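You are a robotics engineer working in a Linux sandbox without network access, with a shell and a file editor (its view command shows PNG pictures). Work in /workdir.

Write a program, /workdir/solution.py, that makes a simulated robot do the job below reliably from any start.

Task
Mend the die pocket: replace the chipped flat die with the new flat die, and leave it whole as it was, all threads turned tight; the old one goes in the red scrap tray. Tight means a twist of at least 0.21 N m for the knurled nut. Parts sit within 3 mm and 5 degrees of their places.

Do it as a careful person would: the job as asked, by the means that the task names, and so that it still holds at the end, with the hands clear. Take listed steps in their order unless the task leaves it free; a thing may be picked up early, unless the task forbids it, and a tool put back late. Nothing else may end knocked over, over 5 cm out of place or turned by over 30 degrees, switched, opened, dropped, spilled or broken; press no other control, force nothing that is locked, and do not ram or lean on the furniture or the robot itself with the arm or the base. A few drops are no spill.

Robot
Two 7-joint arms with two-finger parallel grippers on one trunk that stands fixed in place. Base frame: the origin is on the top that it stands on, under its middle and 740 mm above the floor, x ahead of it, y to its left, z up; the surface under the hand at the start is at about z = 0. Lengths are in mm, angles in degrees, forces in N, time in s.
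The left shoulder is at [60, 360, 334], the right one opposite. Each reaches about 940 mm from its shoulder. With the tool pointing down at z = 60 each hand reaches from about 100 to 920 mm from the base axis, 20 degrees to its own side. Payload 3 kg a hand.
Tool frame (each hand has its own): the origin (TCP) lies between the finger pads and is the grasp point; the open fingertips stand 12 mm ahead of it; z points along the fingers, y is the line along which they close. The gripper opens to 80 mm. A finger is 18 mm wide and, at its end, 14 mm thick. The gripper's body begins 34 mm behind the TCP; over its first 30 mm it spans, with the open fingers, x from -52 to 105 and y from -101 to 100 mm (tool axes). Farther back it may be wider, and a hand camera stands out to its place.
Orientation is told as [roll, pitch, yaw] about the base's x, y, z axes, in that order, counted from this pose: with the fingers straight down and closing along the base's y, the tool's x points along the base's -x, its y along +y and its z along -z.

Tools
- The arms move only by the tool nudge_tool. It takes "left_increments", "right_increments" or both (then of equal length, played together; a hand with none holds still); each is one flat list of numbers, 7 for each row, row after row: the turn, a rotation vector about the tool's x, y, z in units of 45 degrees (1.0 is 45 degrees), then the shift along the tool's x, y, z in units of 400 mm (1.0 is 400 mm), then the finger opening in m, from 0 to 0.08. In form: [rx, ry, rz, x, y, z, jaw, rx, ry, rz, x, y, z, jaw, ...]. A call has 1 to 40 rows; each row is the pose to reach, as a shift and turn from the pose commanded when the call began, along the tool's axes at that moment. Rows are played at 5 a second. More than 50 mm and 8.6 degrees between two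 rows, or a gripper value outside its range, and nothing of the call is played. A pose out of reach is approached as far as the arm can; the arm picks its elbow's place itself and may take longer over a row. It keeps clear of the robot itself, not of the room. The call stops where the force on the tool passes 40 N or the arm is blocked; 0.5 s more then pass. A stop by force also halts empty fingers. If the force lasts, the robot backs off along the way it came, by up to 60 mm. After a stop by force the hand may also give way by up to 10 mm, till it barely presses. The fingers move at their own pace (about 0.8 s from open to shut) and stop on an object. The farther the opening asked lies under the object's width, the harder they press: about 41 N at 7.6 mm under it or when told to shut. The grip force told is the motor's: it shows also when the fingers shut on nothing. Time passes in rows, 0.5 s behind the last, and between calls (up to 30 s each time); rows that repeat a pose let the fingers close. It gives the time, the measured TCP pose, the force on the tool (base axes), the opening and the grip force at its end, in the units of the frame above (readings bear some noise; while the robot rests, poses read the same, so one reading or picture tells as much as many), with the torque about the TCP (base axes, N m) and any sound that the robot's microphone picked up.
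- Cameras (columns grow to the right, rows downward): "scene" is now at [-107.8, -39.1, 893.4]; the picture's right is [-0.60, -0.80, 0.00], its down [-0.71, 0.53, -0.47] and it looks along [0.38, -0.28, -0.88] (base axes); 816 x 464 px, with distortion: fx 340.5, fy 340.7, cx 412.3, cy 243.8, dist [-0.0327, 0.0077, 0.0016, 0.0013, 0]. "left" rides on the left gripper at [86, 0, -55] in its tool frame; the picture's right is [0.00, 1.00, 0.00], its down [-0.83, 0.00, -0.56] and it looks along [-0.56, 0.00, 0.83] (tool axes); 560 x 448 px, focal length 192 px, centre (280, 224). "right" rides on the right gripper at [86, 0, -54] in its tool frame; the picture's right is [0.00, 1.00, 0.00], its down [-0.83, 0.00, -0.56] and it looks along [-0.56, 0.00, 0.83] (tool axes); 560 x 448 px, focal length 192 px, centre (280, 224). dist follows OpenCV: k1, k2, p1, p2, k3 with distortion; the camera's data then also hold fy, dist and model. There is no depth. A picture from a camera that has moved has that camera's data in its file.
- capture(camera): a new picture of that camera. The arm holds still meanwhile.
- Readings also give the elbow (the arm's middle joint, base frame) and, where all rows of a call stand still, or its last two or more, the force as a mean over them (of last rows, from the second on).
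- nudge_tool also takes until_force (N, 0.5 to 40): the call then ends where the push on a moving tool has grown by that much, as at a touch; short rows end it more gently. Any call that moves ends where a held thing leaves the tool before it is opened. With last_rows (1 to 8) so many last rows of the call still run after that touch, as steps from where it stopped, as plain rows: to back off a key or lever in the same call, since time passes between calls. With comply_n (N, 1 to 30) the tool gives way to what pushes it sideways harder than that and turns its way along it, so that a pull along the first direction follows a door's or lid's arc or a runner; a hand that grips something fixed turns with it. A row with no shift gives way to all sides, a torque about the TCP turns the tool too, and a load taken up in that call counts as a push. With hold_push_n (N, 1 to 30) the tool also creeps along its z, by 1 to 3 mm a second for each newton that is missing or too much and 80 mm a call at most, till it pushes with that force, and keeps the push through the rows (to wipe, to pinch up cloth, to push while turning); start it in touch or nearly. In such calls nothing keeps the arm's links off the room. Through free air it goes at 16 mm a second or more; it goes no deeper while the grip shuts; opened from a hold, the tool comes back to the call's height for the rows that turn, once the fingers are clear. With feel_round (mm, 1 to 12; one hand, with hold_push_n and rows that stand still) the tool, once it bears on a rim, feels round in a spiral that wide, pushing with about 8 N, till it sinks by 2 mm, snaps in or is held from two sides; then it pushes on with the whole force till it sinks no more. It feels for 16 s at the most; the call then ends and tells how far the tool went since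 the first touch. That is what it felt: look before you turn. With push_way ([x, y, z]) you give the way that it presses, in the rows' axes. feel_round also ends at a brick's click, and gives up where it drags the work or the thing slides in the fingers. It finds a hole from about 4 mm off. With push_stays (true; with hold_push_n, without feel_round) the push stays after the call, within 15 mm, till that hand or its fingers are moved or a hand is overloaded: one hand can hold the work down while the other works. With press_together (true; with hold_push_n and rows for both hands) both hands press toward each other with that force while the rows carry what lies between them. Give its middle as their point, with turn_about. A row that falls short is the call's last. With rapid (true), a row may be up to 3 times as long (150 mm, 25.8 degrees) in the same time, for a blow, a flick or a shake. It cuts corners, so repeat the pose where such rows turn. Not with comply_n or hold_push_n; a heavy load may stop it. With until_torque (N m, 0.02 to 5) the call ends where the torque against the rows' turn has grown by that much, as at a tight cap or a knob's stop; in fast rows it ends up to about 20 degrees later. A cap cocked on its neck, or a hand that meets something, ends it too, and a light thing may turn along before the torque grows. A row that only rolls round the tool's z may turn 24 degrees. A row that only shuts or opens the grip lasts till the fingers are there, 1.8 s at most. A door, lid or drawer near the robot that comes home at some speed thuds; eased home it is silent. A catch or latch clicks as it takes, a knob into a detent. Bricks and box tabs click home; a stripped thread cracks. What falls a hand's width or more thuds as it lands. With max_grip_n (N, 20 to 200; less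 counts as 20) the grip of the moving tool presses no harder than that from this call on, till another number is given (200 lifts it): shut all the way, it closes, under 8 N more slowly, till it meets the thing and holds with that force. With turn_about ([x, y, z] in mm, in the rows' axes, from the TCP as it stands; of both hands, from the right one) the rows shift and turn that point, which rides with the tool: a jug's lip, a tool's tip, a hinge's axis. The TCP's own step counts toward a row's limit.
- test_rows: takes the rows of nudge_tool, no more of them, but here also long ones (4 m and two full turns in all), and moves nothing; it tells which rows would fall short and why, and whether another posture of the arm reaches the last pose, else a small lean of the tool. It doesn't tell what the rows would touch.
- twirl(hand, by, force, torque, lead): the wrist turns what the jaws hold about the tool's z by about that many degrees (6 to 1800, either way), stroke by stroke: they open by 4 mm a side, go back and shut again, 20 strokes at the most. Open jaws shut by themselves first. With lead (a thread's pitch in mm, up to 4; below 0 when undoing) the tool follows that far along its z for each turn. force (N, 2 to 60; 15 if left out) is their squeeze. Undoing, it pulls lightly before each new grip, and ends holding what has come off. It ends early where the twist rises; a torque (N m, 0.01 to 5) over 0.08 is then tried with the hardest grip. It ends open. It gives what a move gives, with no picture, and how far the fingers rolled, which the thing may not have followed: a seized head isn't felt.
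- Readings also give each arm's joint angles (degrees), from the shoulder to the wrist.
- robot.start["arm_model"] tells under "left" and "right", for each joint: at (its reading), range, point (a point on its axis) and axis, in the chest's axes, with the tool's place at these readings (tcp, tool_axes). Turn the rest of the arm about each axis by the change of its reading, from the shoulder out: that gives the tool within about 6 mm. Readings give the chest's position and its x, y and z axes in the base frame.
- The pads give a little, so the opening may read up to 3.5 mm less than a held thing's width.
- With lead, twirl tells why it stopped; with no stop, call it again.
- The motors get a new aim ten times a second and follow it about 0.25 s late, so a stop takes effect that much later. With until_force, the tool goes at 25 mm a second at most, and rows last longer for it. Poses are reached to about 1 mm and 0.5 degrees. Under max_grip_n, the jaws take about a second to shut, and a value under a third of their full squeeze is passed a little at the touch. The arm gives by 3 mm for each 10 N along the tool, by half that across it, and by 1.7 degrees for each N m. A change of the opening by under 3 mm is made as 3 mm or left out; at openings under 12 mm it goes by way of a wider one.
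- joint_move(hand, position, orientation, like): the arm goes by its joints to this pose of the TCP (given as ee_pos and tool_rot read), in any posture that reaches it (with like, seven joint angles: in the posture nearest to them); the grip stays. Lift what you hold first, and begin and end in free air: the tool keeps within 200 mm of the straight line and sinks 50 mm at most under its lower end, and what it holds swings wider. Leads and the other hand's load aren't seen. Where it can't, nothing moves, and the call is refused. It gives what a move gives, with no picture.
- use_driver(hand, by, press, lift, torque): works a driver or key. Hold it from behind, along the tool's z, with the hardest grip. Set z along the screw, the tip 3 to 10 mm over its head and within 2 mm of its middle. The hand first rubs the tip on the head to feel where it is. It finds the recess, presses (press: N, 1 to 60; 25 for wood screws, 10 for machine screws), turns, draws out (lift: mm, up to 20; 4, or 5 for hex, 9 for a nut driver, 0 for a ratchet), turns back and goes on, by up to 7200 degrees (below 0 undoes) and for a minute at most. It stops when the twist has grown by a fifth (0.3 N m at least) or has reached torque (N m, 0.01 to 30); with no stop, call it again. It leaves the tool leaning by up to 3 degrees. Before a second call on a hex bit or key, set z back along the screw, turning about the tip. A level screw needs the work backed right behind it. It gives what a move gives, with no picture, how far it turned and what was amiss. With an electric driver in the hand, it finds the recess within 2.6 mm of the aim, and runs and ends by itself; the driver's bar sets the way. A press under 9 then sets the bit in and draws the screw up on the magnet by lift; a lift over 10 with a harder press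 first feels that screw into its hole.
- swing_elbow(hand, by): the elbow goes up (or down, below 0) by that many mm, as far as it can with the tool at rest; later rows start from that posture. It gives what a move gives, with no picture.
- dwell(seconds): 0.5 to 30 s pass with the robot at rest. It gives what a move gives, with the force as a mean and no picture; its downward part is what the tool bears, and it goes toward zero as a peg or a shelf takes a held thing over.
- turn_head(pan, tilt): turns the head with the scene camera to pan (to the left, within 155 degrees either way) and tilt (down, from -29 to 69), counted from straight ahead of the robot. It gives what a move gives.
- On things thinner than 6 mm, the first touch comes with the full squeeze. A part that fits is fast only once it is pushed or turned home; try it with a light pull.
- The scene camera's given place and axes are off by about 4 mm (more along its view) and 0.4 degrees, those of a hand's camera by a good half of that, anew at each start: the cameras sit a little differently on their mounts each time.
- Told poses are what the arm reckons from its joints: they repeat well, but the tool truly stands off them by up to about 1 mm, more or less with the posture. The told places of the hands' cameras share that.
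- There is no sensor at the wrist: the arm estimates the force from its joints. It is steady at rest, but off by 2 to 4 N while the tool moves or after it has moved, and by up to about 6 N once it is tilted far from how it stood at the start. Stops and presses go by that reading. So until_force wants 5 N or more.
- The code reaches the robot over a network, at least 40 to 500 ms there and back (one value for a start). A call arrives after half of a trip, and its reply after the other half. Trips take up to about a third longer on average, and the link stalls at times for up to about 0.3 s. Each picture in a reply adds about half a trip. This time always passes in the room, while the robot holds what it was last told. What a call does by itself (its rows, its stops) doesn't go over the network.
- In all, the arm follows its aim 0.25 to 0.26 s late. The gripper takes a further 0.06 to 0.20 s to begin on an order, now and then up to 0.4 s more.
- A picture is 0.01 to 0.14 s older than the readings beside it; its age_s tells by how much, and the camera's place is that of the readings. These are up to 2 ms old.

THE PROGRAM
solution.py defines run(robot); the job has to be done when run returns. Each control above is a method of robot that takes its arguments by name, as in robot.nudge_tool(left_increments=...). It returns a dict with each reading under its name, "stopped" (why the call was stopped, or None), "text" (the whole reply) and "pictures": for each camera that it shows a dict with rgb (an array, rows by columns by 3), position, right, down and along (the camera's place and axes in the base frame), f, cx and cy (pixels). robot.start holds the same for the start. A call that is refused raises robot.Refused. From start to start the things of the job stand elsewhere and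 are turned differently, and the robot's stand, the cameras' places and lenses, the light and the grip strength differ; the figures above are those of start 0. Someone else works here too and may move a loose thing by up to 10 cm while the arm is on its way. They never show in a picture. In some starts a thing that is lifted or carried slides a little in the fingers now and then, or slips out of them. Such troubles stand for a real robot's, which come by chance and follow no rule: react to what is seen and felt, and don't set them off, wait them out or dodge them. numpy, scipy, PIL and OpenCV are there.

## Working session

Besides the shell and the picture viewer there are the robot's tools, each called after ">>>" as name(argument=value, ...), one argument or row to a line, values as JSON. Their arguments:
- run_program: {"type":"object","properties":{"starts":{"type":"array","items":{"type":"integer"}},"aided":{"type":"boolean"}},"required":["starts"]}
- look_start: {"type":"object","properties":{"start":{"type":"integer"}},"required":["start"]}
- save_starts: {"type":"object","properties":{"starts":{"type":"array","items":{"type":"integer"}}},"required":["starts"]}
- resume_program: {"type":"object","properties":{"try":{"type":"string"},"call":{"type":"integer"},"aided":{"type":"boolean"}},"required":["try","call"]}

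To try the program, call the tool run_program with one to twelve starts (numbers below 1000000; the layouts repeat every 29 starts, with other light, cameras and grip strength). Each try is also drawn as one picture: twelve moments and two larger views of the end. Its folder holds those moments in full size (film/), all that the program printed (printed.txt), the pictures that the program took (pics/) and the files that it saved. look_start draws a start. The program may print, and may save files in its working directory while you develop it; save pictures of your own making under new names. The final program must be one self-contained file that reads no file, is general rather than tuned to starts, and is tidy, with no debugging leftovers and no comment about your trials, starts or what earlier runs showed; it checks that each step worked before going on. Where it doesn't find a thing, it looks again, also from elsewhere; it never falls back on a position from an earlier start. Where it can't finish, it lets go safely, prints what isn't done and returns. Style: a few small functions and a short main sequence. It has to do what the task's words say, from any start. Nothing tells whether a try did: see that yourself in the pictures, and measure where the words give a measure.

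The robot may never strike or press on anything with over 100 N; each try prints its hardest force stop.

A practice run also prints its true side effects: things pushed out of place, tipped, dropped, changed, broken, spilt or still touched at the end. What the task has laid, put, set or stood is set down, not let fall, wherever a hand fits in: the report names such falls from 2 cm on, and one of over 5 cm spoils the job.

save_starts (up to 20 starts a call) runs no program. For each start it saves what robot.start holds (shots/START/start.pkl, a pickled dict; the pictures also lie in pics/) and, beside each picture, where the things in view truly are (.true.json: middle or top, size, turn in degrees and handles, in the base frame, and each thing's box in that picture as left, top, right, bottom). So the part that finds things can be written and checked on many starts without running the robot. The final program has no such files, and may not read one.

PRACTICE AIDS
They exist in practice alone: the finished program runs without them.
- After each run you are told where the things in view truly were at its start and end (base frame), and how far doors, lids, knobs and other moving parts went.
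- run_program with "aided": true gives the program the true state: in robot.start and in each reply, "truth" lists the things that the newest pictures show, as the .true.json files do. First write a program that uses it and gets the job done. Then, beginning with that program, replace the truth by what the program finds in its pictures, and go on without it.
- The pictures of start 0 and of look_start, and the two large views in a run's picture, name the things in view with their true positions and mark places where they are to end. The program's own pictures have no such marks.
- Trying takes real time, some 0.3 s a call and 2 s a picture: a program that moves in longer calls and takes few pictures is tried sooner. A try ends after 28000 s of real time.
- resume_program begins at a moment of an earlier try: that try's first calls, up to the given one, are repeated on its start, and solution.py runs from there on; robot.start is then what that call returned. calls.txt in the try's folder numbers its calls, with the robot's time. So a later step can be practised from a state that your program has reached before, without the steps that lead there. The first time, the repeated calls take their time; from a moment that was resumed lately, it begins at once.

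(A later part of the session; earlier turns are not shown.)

```bash
cd /workdir; ls; wc -l src/*; cat src/1_shapes.py src/2_vision.py
```

```text
dev
pics
runs
shots
solution.py
src
start0
  212 src/1_shapes.py
  212 src/2_vision.py
   65 src/3_bench.py
  176 src/4_arm.py
  439 src/5_job.py
 1104 total
"""Mend the die pocket: nuts and clamps off, chipped die to the tray, new die in, clamps and nuts on.

Lengths are in mm and angles in degrees. Poses are 4 x 4 matrices in the base frame. A hand's frame
is its tool frame turned half round about y, so that a hand pointing down has its z axis up.
"""
from collections import namedtuple
from contextlib import suppress
from functools import partial
from itertools import product

import cv2
import numpy as np
from scipy.ndimage import grey_closing
from scipy.spatial.transform import Rotation


class Mishap(Exception):
    """A step did not work; it can be tried again after a fresh look."""


class GiveUp(Exception):
    """The job cannot be finished."""


# ---------------------------------------------------------------- geometry

def frame(x=0., y=0., z=0., yaw=0., pitch=0., roll=0.):
    pose = np.eye(4)
    pose[:3, :3] = Rotation.from_euler('ZYX', [yaw, pitch, roll], degrees=True).as_matrix()
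    pose[:3, 3] = x, y, z
    return pose


def nudged(pose, step, axes=np.eye(3)):
    """The pose(s) shifted by step[:3] and turned about their origin by step[3:], both along axes."""
    out = np.array(pose)
    out[..., :3, :3] = Rotation.from_rotvec(step[..., 3:] @ axes.T, degrees=True).as_matrix() @ out[..., :3, :3]
    out[..., :3, 3] += step[..., :3] @ axes.T
    return out


def raised(pose, height):
    return frame(z=height) @ pose


def placed(pose, points):
    return points @ np.swapaxes(pose[..., :3, :3], -1, -2) + pose[..., None, :3, 3]


def relative(origin, pose):
    return np.linalg.inv(origin) @ pose


def tilt(pose):
    return np.degrees(np.arccos(np.clip(pose[..., 2, 2], -1, 1)))


def yaw_of(pose):
    return np.degrees(np.arctan2(pose[1, 0], pose[0, 0]))


def wrap(angle):
    return (angle + 180) % 360 - 180


def grid(*axes):
    return np.array(list(product(*axes)), float)


# ---------------------------------------------------------------- the things of the job

WOOD, BLUE, RED, YELLOW, GREY, DARK = 1, 2, 4, 8, 16, 32
METAL = GREY | DARK
CORNERS = grid((-1, 1), (-1, 1), (-1, 1))
FLIPS = [frame(), frame(yaw=180), frame(roll=180), frame(pitch=180)]
RESTS = [frame(), frame(roll=90), frame(pitch=90)]
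QUARTERS = [frame(yaw=yaw) @ flip @ rest for rest in RESTS for flip in FLIPS for yaw in (0, 90)]
SPINS = [frame(yaw=yaw) for yaw in range(0, 360, 15)]

# A box or an upright cylinder. edges names the ones that show well: 'outline', 'top', 'level', 'all' or none.
Solid = namedtuple('Solid', 'centre size colours edges round', defaults=('', False))
Box = namedtuple('Box', 'pose half colours', defaults=(0,))
Mark = namedtuple('Mark', 'picture line')       # at two pixels to the mm, with the width of its dark lines

POCKET = [Solid((0, 0, 0), (148.4, 90.6, 16), BLUE, 'outline')] + [
    solid for side in (-1, 1) for solid in (
        Solid((33.2 * side, 24.1, 25), (28.2, 39.8, 34), METAL, 'top'),     # post
        Solid((53.4 * side, -10, 15.4), (11, 28, 14.8), METAL, 'top'),      # end stop
        Solid((33.1 * side, -21.5, 11.5), (23, 5.8, 7), METAL, 'top'),      # front lip
        Solid((33.1 * side, 16, 55), (8, 8, 26), METAL),                    # stud
        Solid((33.1 * side, 34, 47), (6, 6, 10), METAL))]                   # pin
TRAY = [Solid((0, 0, 0), (161, 100, 26), RED, 'outline')]                   # as its rounded rim makes it look
TRAY_WALLS = [Solid((0, 0, -11), (160, 100, 4), RED)] + [
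    solid for side in (-1, 1) for solid in (Solid((77 * side, 0, 2), (6, 100, 30), RED),
                                            Solid((0, 47 * side, 2), (160, 6, 30), RED))]
OLD_DIE = [Solid((0, 0, 0), (90, 20, 34), METAL | RED, 'all')]
NEW_DIE = [Solid((0, 0, 0), (90, 20, 34), METAL, 'all')]
CLAMP = [Solid((0, 0, 0), (50, 25.6, 12), YELLOW, 'level'),
         Solid((-1, 0, 0), (9, 9, 12), METAL, 'all', True),                 # hole for the stud
         Solid((17, 0, 0), (7.5, 7.5, 12), METAL, 'all', True)]             # hole for the pin
NUT = [Solid((0, 0, 0), (27.8, 27.8, 10), DARK, 'outline', True),
       Solid((0, 0, -8), (15, 15, 6), DARK, '', True),                      # collar
       Solid((0, 0, -3), (8.5, 8.5, 16), METAL, 'all', True)]               # bore

DIE_SEAT = frame(0, -6.8, 25)
CLAMP_SEATS = [frame(33.1 * side, 17.1, 48, yaw=90) for side in (-1, 1)]
NUT_SEATS = [frame(33.1 * side, 16.1, 65) for side in (-1, 1)]
THREAD, PITCH, TIGHT = 7.5, 1.25, 0.21      # a nut's travel and lead in mm, its least twist in N m
WHOLE = POCKET + [solids[0]._replace(centre=seat[:3, 3], size=abs(seat[:3, :3]) @ solids[0].size)
                  for solids, seats in ((OLD_DIE, [DIE_SEAT]), (CLAMP, CLAMP_SEATS), (NUT, NUT_SEATS)) for seat in seats]


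def edge_points(solid):
    """Rows of [point, normal of one face, normal of the other] along a solid's edges."""
    half, axes = np.divide(solid.size, 2), np.eye(3)
    if solid.round:
        turns = np.linspace(0, 2 * np.pi, int(1.6 * solid.size[0]), endpoint=False)
        rows = [(half * (out + cap), out, cap) for cap in (axes[2], -axes[2])
                for out in np.c_[np.cos(turns), np.sin(turns), 0 * turns]]
    else:
        rows = [(half * (a * axes[k - 1] + b * axes[k - 2]) + along * axes[k], a * axes[k - 1], b * axes[k - 2])
                for k, a, b in product(range(3), (-1, 1), (-1, 1))
                for along in np.linspace(3 - half[k], half[k] - 3, int(half[k] / 1.3))]
    return [(point + solid.centre, a, b) for point, a, b in rows
            if {'top': a[2] + b[2] > 0, 'level': a[2] + b[2] != 0}.get(solid.edges, True)]


class Thing:
    """A rigid thing. Its first solid is its body; twins are the turns that leave it as it was."""

    def __init__(self, name, solids, twins=FLIPS[:1], loose=True, walls=None, mark=None):
        self.name, self.solids, self.walls, self.twins = name, solids, walls or solids, np.array(twins)
        self.half, self.colours, self.round = np.divide(solids[0].size, 2), solids[0].colours, solids[0].round
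        self.loose = loose          # whether it is handled, and so may come to lie any way up
        self.mark = mark            # what its top face shows, which tells its ends apart
        self.seat = None            # its place on the pocket
        self.fell = False           # whether it came to where it is by a fall
        self.host = self.offset = None
        rows = [(row, k, solid.edges != 'outline') for k, solid in enumerate(solids) if solid.edges
                for row in edge_points(solid)]
        self.edges, self.owners, self.creases = map(np.array, zip(*rows))

    @property
    def pose(self):
        if self.host is None:
            return self.offset
        return None if self.host.pose is None else self.host.pose @ self.offset

    def place(self, pose, host=None):
        """Note where it is, and which hand or thing it moves with."""
        self.host, self.offset = host, pose if host is None else relative(host.pose, pose)

    def is_at(self, pose, distance, angle):
        misses = relative(pose, self.pose @ self.twins)
        angles = tilt(misses) if self.round else np.degrees(Rotation.from_matrix(misses[:, :3, :3]).magnitude())
        return np.linalg.norm(misses[0, :3, 3]) < distance and angles.min() < angle

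    def depth(self, pose):
        """How far it reaches below its middle."""
        up = pose[..., 2, :3]
        spread = np.stack([np.hypot(up[..., 0], up[..., 1]), 0 * up[..., 1], up[..., 2]], -1) if self.round else up
        return np.max([abs(spread) @ solid.size / 2 - up @ solid.centre for solid in self.solids], axis=0)

    def upward(self, pose):
        """The direction, in its own frame, that will point up once it is let go like this on the table."""
        up = pose[2, :3]
        sides = np.array([(*up[:2], 0), (0, 0, up[2])]) if self.round else np.diag(up)
        side = sides[(np.linalg.norm(sides, axis=1) / self.half[-len(sides):]).argmax()]
        return side / np.linalg.norm(side)

    def tip(self, pose):
        """By what angle it will tip once it is let go like this."""
        return np.degrees(np.arccos(min(self.upward(pose) @ pose[2, :3], 1)))

    def turns_left(self, pose):
        """How often it must be turned over in the hand to get it from there the right way up."""
        up = self.upward(pose)
        return 0 if (self.twins[:, 2, :3] @ up).max() > .9 else 1 if up[0] else 2

    def rested(self, pose):
        axis = np.cross(pose[:3, :3] @ self.upward(pose), (0, 0, 1))
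        pose = nudged(pose, np.r_[0, 0, 0, axis / (np.linalg.norm(axis) + 1e-9) * self.tip(pose)])
        return raised(pose, self.depth(pose) - pose[2, 3])


def boxes(pose, solids):
    return [Box(pose @ frame(*solid.centre), np.divide(solid.size, 2), solid.colours) for solid in solids]


def hand_boxes(jaw):
    """The finger pads, their links and, last, the gripper's body, in the hand's frame."""
    return [box for side in (-1, 1) for box in (
        Box(frame(0, side * (jaw / 2 + 7.5), -1), np.array((9, 7, 11))),
        Box(frame(0, side * (jaw / 2 + 20), 25, roll=-30 * side), np.array((8, 7, 17))))
    ] + [Box(frame(-26.5, 0, 74), np.array((78.5, 100, 40)))]


def clearance(poses, carried, fixed):
    """For each pose of a frame that carries boxes, how far at least they stay from the fixed ones."""
    a, b = np.array([box.half for box in carried]), np.array([box.half for box in fixed])[:, None, None]
    between = (np.linalg.inv([box.pose for box in fixed])[:, None, None] @ np.reshape(poses, (-1, 1, 4, 4))
               @ np.array([box.pose for box in carried]))
    turn, shift = between[..., :3, :3], between[..., :3, 3]
    along_fixed = abs(shift) - b - (abs(turn) * a[:, None]).sum(-1)
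    along_carried = abs((turn * shift[..., None]).sum(-2)) - a - (abs(turn) * b[..., None]).sum(-2)
    return np.maximum(along_fixed, along_carried).max(-1).min((0, 2))


def clamp_mark():
    x, y = np.meshgrid(np.arange(-23, 23.1, .5), np.arange(-8, 8.1, .5))
    return Mark(np.float32((np.hypot(x + 1, y) > 4.5) & (np.hypot(x - 17, y) > 3.7)), 6)

# ---------------------------------------------------------------- seeing

def classify(rgb):
    """Each pixel's colour class, white-balanced on the wooden table."""
    image = cv2.GaussianBlur(np.float32(rgb), (0, 0), .7) + 4
    tint, wood_tint = np.log(image[..., ::2] / image[..., 1:2]), np.array([.21, -.33])
    off = np.linalg.norm(tint - wood_tint, axis=2)
    wood = np.median(image[off <= max(.17, off.min())], axis=0)
    red, blue = np.moveaxis(tint - np.log(wood[::2] / wood[1]) + wood_tint, 2, 0)
    tests = [blue - red > .22, (red > .45) & (blue > -.4), blue < -.62, red - blue > .3, image[..., 1] > .62 * wood[1]]
    return np.uint8(np.select(tests, [BLUE, RED, YELLOW, WOOD, GREY], DARK))


def read(image, pixels):
    """The image's values at sub-pixel places; zero outside it."""
    places = np.float32(pixels).reshape(-1, pixels.shape[-2], 2)
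    return cv2.remap(image, places, None, cv2.INTER_LINEAR).reshape(pixels.shape[:-1] + image.shape[2:])


def told_pose(picture):
    pose = frame(*picture['position'])
    pose[:3, :3] = Rotation.from_matrix(np.c_[picture['right'], picture['down'], picture['along']]).as_matrix()
    return pose


class View:
    """A picture and the place it was taken from."""

    def __init__(self, picture, pose, hand=None, jaw=None):
        rgb, self.pose = picture['rgb'], pose
        self.focal, self.centre = picture['f'], np.array([picture['cx'], picture['cy']]) - .5
        if 'dist' in picture:
            lens = np.array([[self.focal, 0, self.centre[0]], [0, self.focal, self.centre[1]], [0, 0, 1]])
            rgb = cv2.undistort(rgb, lens, np.array(picture['dist'], float))
        self.tones = cv2.GaussianBlur(16 * np.sqrt(np.float32(rgb) + 10), (0, 0), .7)
        self.colours = classify(rgb)
        self.open = np.ones(rgb.shape[:2], np.uint8)
        if hand is not None:        # the gripper's body and fingers hide a part of the picture
            self.open[-58:] = 0
            for box in hand_boxes(jaw)[:-1]:
                self.open[self.shadow(placed(hand @ box.pose, CORNERS * box.half), 2)] = 0

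    def project(self, points, mount=np.eye(4)):
        seen = placed(np.linalg.inv(self.pose @ mount), points)
        return np.clip(seen[..., :2] / np.maximum(seen[..., 2:], 1) * self.focal + self.centre, -5000, 5000)

    def unproject(self, pixels, heights):
        rays = np.c_[(pixels - self.centre) / self.focal, np.ones(len(pixels))] @ self.pose[:3, :3].T
        return self.pose[:3, 3] + rays * ((heights - self.pose[2, 3]) / np.minimum(rays[:, 2], -.01))[:, None]

    def shadow(self, points, margin=0):
        """The pixels that the hull of these points covers."""
        mask, hull = np.zeros_like(self.open), cv2.convexHull(np.int32(self.project(points).round()))
        cv2.fillConvexPoly(mask, hull, 1)
        if margin:
            cv2.polylines(mask, [hull], True, 1, 2 * margin)
        return mask > 0

    def expected(self, solids):
        """For each pixel, the colours that these boxes may give it."""
        colours = np.zeros_like(self.open)
        for pose, half, colour in solids:
            colours[self.shadow(placed(pose, CORNERS * half), 2)] |= colour
        return colours

    def face(self, pose, thing, shape):
        """The middle of the thing's top face at two pixels to the mm, or None if it is turned away."""
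        eye = relative(pose, self.pose)[:3, 3]
        if eye[2] - thing.half[2] < .25 * np.linalg.norm(eye):
            return None
        y, x = (np.indices(shape) - (np.array(shape)[:, None, None] - 1) / 2) / 2
        return read(self.tones, self.project(placed(pose, np.dstack([x, y, 0 * x + thing.half[2] + .8]))))[..., 1].copy()


def blocked(points, eye, solids):
    """For each box and point, whether the box stands between the point and the eye."""
    back = np.linalg.inv([pose for pose, _, _ in solids])
    half = np.array([half for _, half, _ in solids])[:, None] - .2
    start = placed(back, points)
    ray = placed(back, eye[None]) - start + 1e-9
    a, b = (-half - start) / ray, (half - start) / ray
    return np.minimum(a, b).max(axis=2).clip(0) < np.maximum(a, b).min(axis=2).clip(None, 1)


def match_edges(view, thing, pose, others, mount, reach):
    """The thing's visible edge points, each with its normal in the picture and the nearest real edge."""
    points, eye = placed(pose, thing.edges[:, 0]), (view.pose @ mount)[:3, 3]
    faces = thing.edges[:, 1:] @ pose[:3, :3].T
    facing = np.einsum('nfk,nk->nf', faces, eye - points) > 0
    hidden = blocked(points, eye, boxes(pose, thing.solids) + others)
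    hidden[thing.owners, np.arange(len(points))] = False
    pixels = view.project(points, mount)
    seen = facing.any(1) & (thing.creases | ~facing.all(1)) & ~hidden.any(0) & (read(view.open, pixels) > 0)
    along = view.project(points + .1 * np.cross(faces[:, 0], faces[:, 1]), mount) - pixels
    normals = along[:, ::-1] * (1, -1) / (np.linalg.norm(along, axis=1, keepdims=True) + 1e-9)
    steps = np.arange(-reach - .75, reach + .8, .25)
    profile = read(view.tones, pixels[:, None] + steps[:, None] * normals[:, None])
    slope, steps = np.linalg.norm(profile[:, 4:] - profile[:, :-4], axis=2), steps[3:-3]
    peaks = (slope[:, 1:-1] >= slope[:, :-2]) & (slope[:, 1:-1] > slope[:, 2:])
    strength = slope[:, 1:-1] * peaks * np.exp(-.5 * (steps / reach) ** 2)
    found = pixels + steps[strength.argmax(1), None] * normals
    weight = np.clip(strength.max(1) / 25, 0, 1) * (strength.max(1) > 6)
    return thing.edges[seen, 0], normals[seen], found[seen], weight[seen]


Fit = namedtuple('Fit', 'quality pose mount')


def refine(thing, views, others, guess, give, axes=np.eye(3), mount_give=(0,) * 6):
    """Fit the thing's edges to the pictures. give says how far the guess may be off along and about axes."""
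    give, state = np.r_[give, mount_give], np.zeros(12)

    def unpack(state):
        return nudged(guess, (state * give)[:6], axes), nudged(np.eye(4), (state * give)[6:])

    def misses(state):
        pose, mount = unpack(state)
        return np.concatenate([((view.project(placed(pose, points), mount) - found) * normals).sum(1)
                               for view, (points, normals, found, _) in zip(views, matches)])

    for reach in (7, 5, 4, 3, 2, 1.5):
        matches = [match_edges(view, thing, unpack(state)[0], others, unpack(state)[1], reach) for view in views]
        strength = np.concatenate([match[3] for match in matches])
        if len(strength) < 15:
            return Fit(0, guess, np.eye(4))
        miss = misses(state)
        slopes = np.array([misses(state + .01 * step) - miss for step in np.eye(12)]).T / .01
        for _ in range(4):
            weight = 80 * len(views) / len(miss) * strength / (1 + (3 * miss / reach) ** 2)
            step = np.linalg.solve(slopes.T * weight @ slopes + np.eye(12), slopes.T * weight @ miss + state)
            state, miss = state - step, miss - slopes @ step
    pose, mount = unpack(state)
    return Fit(np.mean((strength > 0) & (abs(miss) < 1)) * colour_match(thing, views, others, pose), pose, mount)


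def colour_match(thing, views, others, pose):
    """The share of the thing's outline that has its colours; a half counts in full, as metal mirrors."""
    right = total = 0
    for view in views:
        area = view.shadow(placed(pose, CORNERS * thing.half * .85)) & (view.open > 0)
        own = view.colours & thing.colours > 0
        right += np.sum(area & own)
        total += np.sum(area & (own | (view.colours & view.expected(others) & (METAL | YELLOW) == 0)))
    return min(1, 2 * right / max(total, 1))


FACE_POINTS = np.array([[np.roll([1, (2 * n + 1) / 34 - 1, (2 * (21 * n % 34) + 1) / 34 - 1], k)
                         for n in range(34)] for k in range(3)])


def covered(view, image, poses, half):
    """For each pose, the image summed over the area that a box takes up, in square mm."""
    eye = placed(np.linalg.inv(poses), view.pose[None, :3, 3])[:, 0]
    areas = abs(eye) / np.linalg.norm(eye, axis=1, keepdims=True) * 4 * half.prod() / half
    points = (FACE_POINTS * (half * np.sign(eye))[:, None, None]).reshape(len(poses), -1, 3)
    return (read(image, view.project(placed(poses, points))).reshape(len(poses), 3, -1).mean(2) * areas).sum(1)


def bulky(mask, radius):
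    """The parts of the mask that are wide enough for a disc of this radius."""
    core = cv2.distanceTransform(np.uint8(mask), cv2.DIST_L2, 3) > radius
    return cv2.distanceTransform(np.uint8(~core), cv2.DIST_L2, 3) < 1.2 * radius


def search(thing, views, others, on_table, lying):
    """Three poses, the best first, that cover patches of the thing's colours which no other thing accounts for.

    The thing is taken to be lying on the table, or else to lean anyhow.
    """
    random, inner, outer, seeds, taken = np.random.default_rng(0), [], [], [], []
    for view in views:
        odd = (view.colours & (view.expected(others) | WOOD) == 0) & (view.open > 0)
        own = odd & (view.colours & thing.colours > 0)
        bare = ~own & (view.colours & (WOOD | BLUE | RED) > 0) & (view.open > 0)
        own &= ~bulky(odd, 1.5 * thing.half[1:].sum() * view.focal / view.pose[2, 3])
        inner.append(np.float32(own) + odd - .7 * bare)
        outer.append(np.float32(odd))
        chance = own.ravel() + 1e-9
        picks = random.choice(len(chance), 4000 // len(views), p=chance / chance.sum())
        poses = nudged(np.array(RESTS)[random.integers(3 if thing.loose else 1, size=len(picks))],
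                       np.outer(random.uniform(0, 360, len(picks)), (0, 0, 0, 0, 0, 1)))
        heights = thing.depth(poses) + (0 if lying else random.uniform(0, 70, len(picks)))
        poses[:, :3, 3] = view.unproject(np.c_[picks % own.shape[1], picks // own.shape[1]], heights)
        seeds.append(poses)
    for _ in range(3):
        poses, give = np.vstack(seeds), np.array((1, 1, 0, 0, 0, 2) if lying else (1, 1, 1, 2, 2, 2))
        for spread in (7, 6, 5, 4, 3, 2, 1.5, 1, .7, .5):
            scores = sum(covered(view, a, poses, thing.half) - covered(view, b, poses, thing.half + 9)
                         for view, a, b in zip(views, inner, outer))
            middles = poses[:, :3, 3]
            barred = [np.linalg.norm(middles - place, axis=1) < 2 * thing.half[0] for place in taken]
            scores[np.any([middles[:, 2] < thing.depth(poses) - 2, ~on_table(middles), *barred], axis=0)] = -np.inf
            best = poses[np.argsort(-scores)[:40]]
            poses = np.vstack([best, nudged(np.repeat(best, 25, 0), random.normal(size=(1000, 6)) * give * spread)])
        taken.append(best[0, :3, 3])
        yield best[0]


def dark_lines(picture, line):
    dark = cv2.morphologyEx(picture, cv2.MORPH_BLACKHAT, np.ones((4 * line + 1,) * 2, np.uint8))
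    return dark - cv2.GaussianBlur(dark, (0, 0), line)


def shows_mark(thing, views, pose):
    """1 if the thing's mark is seen where this pose puts it, -1 if it is missing there, 0 if that cannot be seen."""
    if thing.mark is None:
        return 0
    faces = [view.face(pose @ twin, thing, np.add(thing.mark.picture.shape, (8, 16)))
             for view in views for twin in thing.twins]
    matches = [cv2.matchTemplate(dark_lines(face, thing.mark.line), dark_lines(*thing.mark), cv2.TM_CCOEFF_NORMED).max()
               for face in faces if face is not None]
    return np.sign(max(matches, default=.6) - .6)
```

```bash
cd /workdir; cat src/3_bench.py src/4_arm.py
```

```text
class Bench:
    """The table and what is known of the things on it."""

    def __init__(self):
        self.pocket = Thing('die pocket', POCKET, loose=False)
        self.tray = Thing('scrap tray', TRAY, FLIPS[:2], loose=False, walls=TRAY_WALLS)
        self.old_die, self.new_die = Thing('chipped die', OLD_DIE, FLIPS), Thing('new die', NEW_DIE)
        self.clamps = [Thing('clamp', CLAMP, FLIPS[::2], mark=clamp_mark()) for _ in CLAMP_SEATS]
        self.nuts = [Thing('nut', NUT, SPINS) for _ in NUT_SEATS]
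        riders = [self.old_die, *self.clamps, *self.nuts]
        for rider, seat in zip(riders, [DIE_SEAT, *CLAMP_SEATS, *NUT_SEATS]):
            rider.host, rider.offset, rider.seat = self.pocket, seat, seat
        self.new_die.seat = DIE_SEAT
        self.things = [self.pocket, self.tray, self.new_die, *riders]
        self.fixtures = [Box(frame(z=-50), np.array((2000, 2000, 50)))]
        self.lanes, self.ends = np.arange(-450, 451, 30), np.full(31, 700)
        self.spots = np.zeros((0, 3))

    def measure(self, view):
        """Take from an overview where the bare table ends, and where there is room to set things down."""
        wood = np.uint8(view.colours == WOOD)
        points = grid(np.arange(400, 711, 10), self.lanes, [0])
        bare = read(cv2.erode(wood, np.ones((9, 9))), view.project(points))
        self.ends = grey_closing((bare * points[:, 0]).reshape(-1, len(self.lanes)).max(0, initial=400), 7) + 10
        self.fixtures += [Box(frame(end, lane, 0, pitch=26) @ frame(100, 0, 150), np.array((100, 25, 150)))
                          for end, lane in zip(self.ends, self.lanes)]      # the leaflet leans back from there
        points = grid(np.arange(130, 500, 30), np.arange(-300, 301, 30), [0])
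        self.spots = points[read(cv2.blur(np.float32(wood), (33, 33)), view.project(points)) > .97]

    def on_table(self, points):
        x, y = points[:, 0], points[:, 1]
        return (x > -80) & (abs(y) < 650) & (x < np.interp(y, self.lanes, self.ends))

    def around(self, *left_out):
        """The boxes of all things whose place is known, but for these."""
        return [box for thing in self.things if thing not in left_out and thing.pose is not None
                for box in boxes(thing.pose, thing.walls)]

    def obstacles(self, *left_out):
        return self.fixtures + self.around(*left_out)

    def guesses(self, thing, views, lying):
        riders = [rider for rider in self.things if rider.host is thing]
        return search(thing, views, self.around(thing, *riders), self.on_table, lying)

    def fit(self, thing, views, guesses, give, favour=0, **freedom):
        """The best fit from these guesses, with some favour for the first; the thing's mark tells its ends apart."""
        host, offset, fits = thing.host, thing.offset, []
        for guess in guesses:
            thing.place(guess)
            fits.append(refine(thing, views, self.around(thing), guess, give, **freedom))
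        thing.host, thing.offset = host, offset
        return max(fits, key=lambda fit: fit.quality + .15 * shows_mark(thing, views, fit.pose) + favour * (fit is fits[0]))

    def host_at(self, pose):
        """The pocket or the tray, if the pose lies over it."""
        return next((host for host in (self.pocket, self.tray)
                     if (abs(relative(host.pose, pose)[:2, 3]) < host.half[:2]).all()), None)

    def settle(self, thing, pose):
        """Note a thing's pose. What lies flat on the table is levelled; what rests on another thing moves with it."""
        host = self.host_at(pose) if thing.loose else None
        flat = thing.tip(pose) < 5 and pose[2, 3] - thing.depth(pose) < 2.5
        thing.place(thing.rested(pose) if flat and not host else pose, host)

# ---------------------------------------------------------------- moving

TOOL = np.array((-1, 1, -1))        # turns a vector of a hand's frame into its tool frame
HUB = np.array((290, 0))            # open air that both hands reach at any turn of the wrist
CAMERA = frame(-85.7, 0, 54.8, 90, 0, 145.8)    # on the hand, give or take its mount
HOVER = 42                          # height from which a part is approached


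class Arm:
    """One arm with its gripper and its camera."""

    def __init__(self, robot, side, bench):
        self.robot, self.side, self.bench, self.sign = robot, side, bench, 1 if side == 'left' else -1
        self.base = np.array(robot.start['arm_model'][side]['point'][0][:2])
        self.camera, self.mount_give = CAMERA, (2, 2, 4, .3, .3, .3)
        self.load, self.load_gap = None, 0
        self.due = None             # where the load is first looked for if it slips out
        self.snags = []             # poses at which the hand was held up
        self.note(robot.start)
        self.jaw = min(self.gap, 80)

    def note(self, reply):
        self.pose = frame(*reply[self.side + '_ee_pos'], *reply[self.side + '_tool_rot'][::-1])
        self.gap = reply[self.side + '_finger_gap']

    def look(self):
        picture = self.robot.capture(camera=self.side)['pictures'][self.side]
        return View(picture, self.pose @ self.camera, self.pose, self.gap)

    def polar(self, poses):
        """Reach and bearing from the arm's base, height, the wrist's turn from mid-range, pitch and roll."""
        x, y = (poses[..., :2, 3] - self.base).T
        yaw, pitch, roll = Rotation.from_matrix(poses[..., :3, :3]).as_euler('ZYX', degrees=True).T
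        bearing = np.degrees(np.arctan2(y, x))
        return np.array([np.hypot(x, y), bearing, poses[..., 2, 3], wrap(yaw - bearing + 45 * self.sign), pitch, roll]).T

    def pose_at(self, reach, bearing, z, wrist, pitch=0, roll=0):
        place = self.base + reach * np.array([np.cos(np.radians(bearing)), np.sin(np.radians(bearing))])
        return frame(*place, z, wrist + bearing - 45 * self.sign, pitch, roll)

    def upright(self, place, z, wrist):
        return self.pose_at(*self.polar(frame(*place, z))[:3], wrist)

    def between(self, start, end, shift=40, turn=7):
        """Steps from one pose to another that swing about the base and never wind the wrist past its stop."""
        start, end = self.polar(start), self.polar(end)
        change = end - start
        length = np.linalg.norm([change[0], np.radians(change[1]) * max(start[0], end[0]), change[2]])
        angle = abs(change[1] + change[3]) + np.hypot(*change[4:])
        count = int(max(length / shift, angle / turn)) + 1
        return [self.pose_at(*(start + change * (k + 1) / count)) for k in range(count)]

    def along(self, route, shift, turn):
        return [pose for start, end in zip([self.pose, *route], route) for pose in self.between(start, end, shift, turn)]

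    def strain(self, poses):
        """How awkward each pose is: far, near, twisted or close to the robot. From 100 on it is hopeless."""
        poses = np.reshape(poses, (-1, 4, 4))
        reach, _, _, wrist, _, _ = self.polar(poses @ frame(z=100)).T
        room = np.min([clearance(poses, hand_boxes(0)[-1:], [Box(frame(*place), np.array((0, 0, 500)))]) - radius
                       for place, radius in ((self.base * (1, -1), 100), ((0, 0), 30))], axis=0)
        excess = np.array([(340 - reach) / 75, (reach - 700) / 100, (abs(wrist) - 110) / 52, (50 - room) / 75])
        snags = sum(np.abs(relative(snag, poses) - np.eye(4))[:, :3].dot((60, 60, 60, 1)).max(1) < 40 for snag in self.snags)
        return 100 * (excess.clip(0) ** 2).max(0) + 35 * snags

    def room(self, poses, jaw, *left_out):
        """For each pose, how far the hand stays from the table and the things on it."""
        return clearance(poses, hand_boxes(jaw), self.bench.obstacles(self.load, *left_out))

    def rows(self, poses):
        steps = relative(self.pose, np.array(poses))
        turns = Rotation.from_matrix(steps[:, :3, :3]).as_rotvec(degrees=True)
        for before, turn in zip(turns, turns[1:]):      # keep counting past half a turn
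            axis = turn / (np.linalg.norm(turn) + 1e-9)
            turn += 360 * axis * np.round((before - turn) @ axis / 360)
        rows = np.c_[turns * TOOL / 45, steps[:, :3, 3] * TOOL / 400, np.full(len(poses), self.jaw / 1000)]
        return {self.side + '_increments': rows.ravel().tolist()}

    def route(self, goal, *further):
        """Poses that lead up, over everything and down to the goal, or None if the arm cannot follow them."""
        start, end = self.polar(self.pose), self.polar(goal)
        carried = hand_boxes(self.jaw) + (boxes(self.load.offset, self.load.solids[:1]) if self.load else [])
        for level, via_hub in product((125, 180, 240), (False, True)):
            level = max(level, end[2], start[2] - 2)
            hub = [[*self.polar(frame(*HUB, level))[:3], *pose[3:]] for pose in (start, end)] if via_hub else []
            route = [self.pose_at(*pose) for pose in ([*start[:2], level, *start[3:]], *hub, [*end[:2], level, *end[3:]])]
            if clearance(self.along(route, 30, 15)[len(self.between(self.pose, route[0], 30, 15)) - 1:], carried,
                         self.bench.obstacles(self.load)).min() > 8:
                route.append(goal)
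                if self.follows(self.along([*route, *further], 250, 60)):
                    return route
                if via_hub:
                    break
        return None

    def follows(self, poses):
        try:
            return 'every row is in reach' in self.robot.test_rows(**self.rows(poses))['text']
        except self.robot.Refused:
            return False

    def play(self, poses, **options):
        """Run through the poses. Tells whether a touch that the options ask for ended the run."""
        try:
            reply = self.robot.nudge_tool(**self.rows(poses), **options)
        except self.robot.Refused as refusal:
            raise Mishap(refusal) from refusal
        self.note(reply)
        stop = reply['stopped'] or ''
        if self.load and (self.gap < self.load_gap - 5 or 'left the tool' in stop):
            part, self.load = self.load, None
            part.place(self.due)
            part.fell = True
            raise Mishap(f'the {part.name} slipped out of the fingers')
        if 'asked' in stop or 'feel_round' in options:
            return True
        if stop or self.miss(poses[-1]) > 7:
            raise self.snag(stop or 'the hand does not get there')
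        return False

    def miss(self, pose):
        """How far the hand is from the pose, in mm or half degrees."""
        miss = relative(pose, self.pose)
        return max(*abs(miss[:3, 3]), 2 * np.degrees(Rotation.from_matrix(miss[:3, :3]).magnitude()))

    def snag(self, reason):
        self.snags.append(self.pose)
        return Mishap(reason)

    def move(self, goal, slack=0, **options):
        if self.miss(goal) < slack:
            return False
        while len(poses := self.between(self.pose, goal)) > 30:
            self.play(poses[:25])
        return self.play(poses, **options)

    def descend(self, goal):
        if self.move(goal, 2, until_force=10):
            raise self.snag('the hand met something on its way down')

    def lower(self, goal):
        """Go down to 3 mm under the goal, slowly at the end, or until the load bears."""
        self.play(self.between(self.pose, raised(goal, 4)) + [raised(goal, z) for z in range(3, -4, -1)], until_force=6)

    def roll(self, jaw, angle):
        """Set the jaws, then turn the hand anticlockwise about its own axis."""
        self.jaw, turns = jaw, np.linspace(0, angle, int(abs(angle) / 23) + 2)
        self.play([self.pose @ frame(yaw=turn) for turn in turns])

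    def twist(self, angle, torque):
        """Turn what is between the jaws clockwise by the angle at most. Tells whether the twist rose to the torque."""
        reply = self.robot.twirl(hand=self.side, by=angle, force=40, torque=torque, lead=PITCH)
        self.note(reply)
        return 'rose to the torque' in (reply['stopped'] or '')

    def feel_down(self):
        """Press what is held onto the rim that it rests on, and feel round until it sinks in."""
        self.play([self.pose] * 3, hold_push_n=8, feel_round=3, push_way=(-self.pose[2, :3] * TOOL).tolist())

    def travel(self, goal):
        route = self.route(goal)
        if route is None:
            raise Mishap('the hand finds no way there')
        for pose in route[:-1]:
            self.move(pose, 3)
        self.descend(goal)

    def set_jaw(self, jaw):
        self.jaw = min(jaw, 80)
        self.play([self.pose] * 2)

    def park(self):
        """Swing out to the side, clear of the table and of the other arm."""
        self.travel(self.pose_at(480, 90 * self.sign, 400, 45 * self.sign))
```

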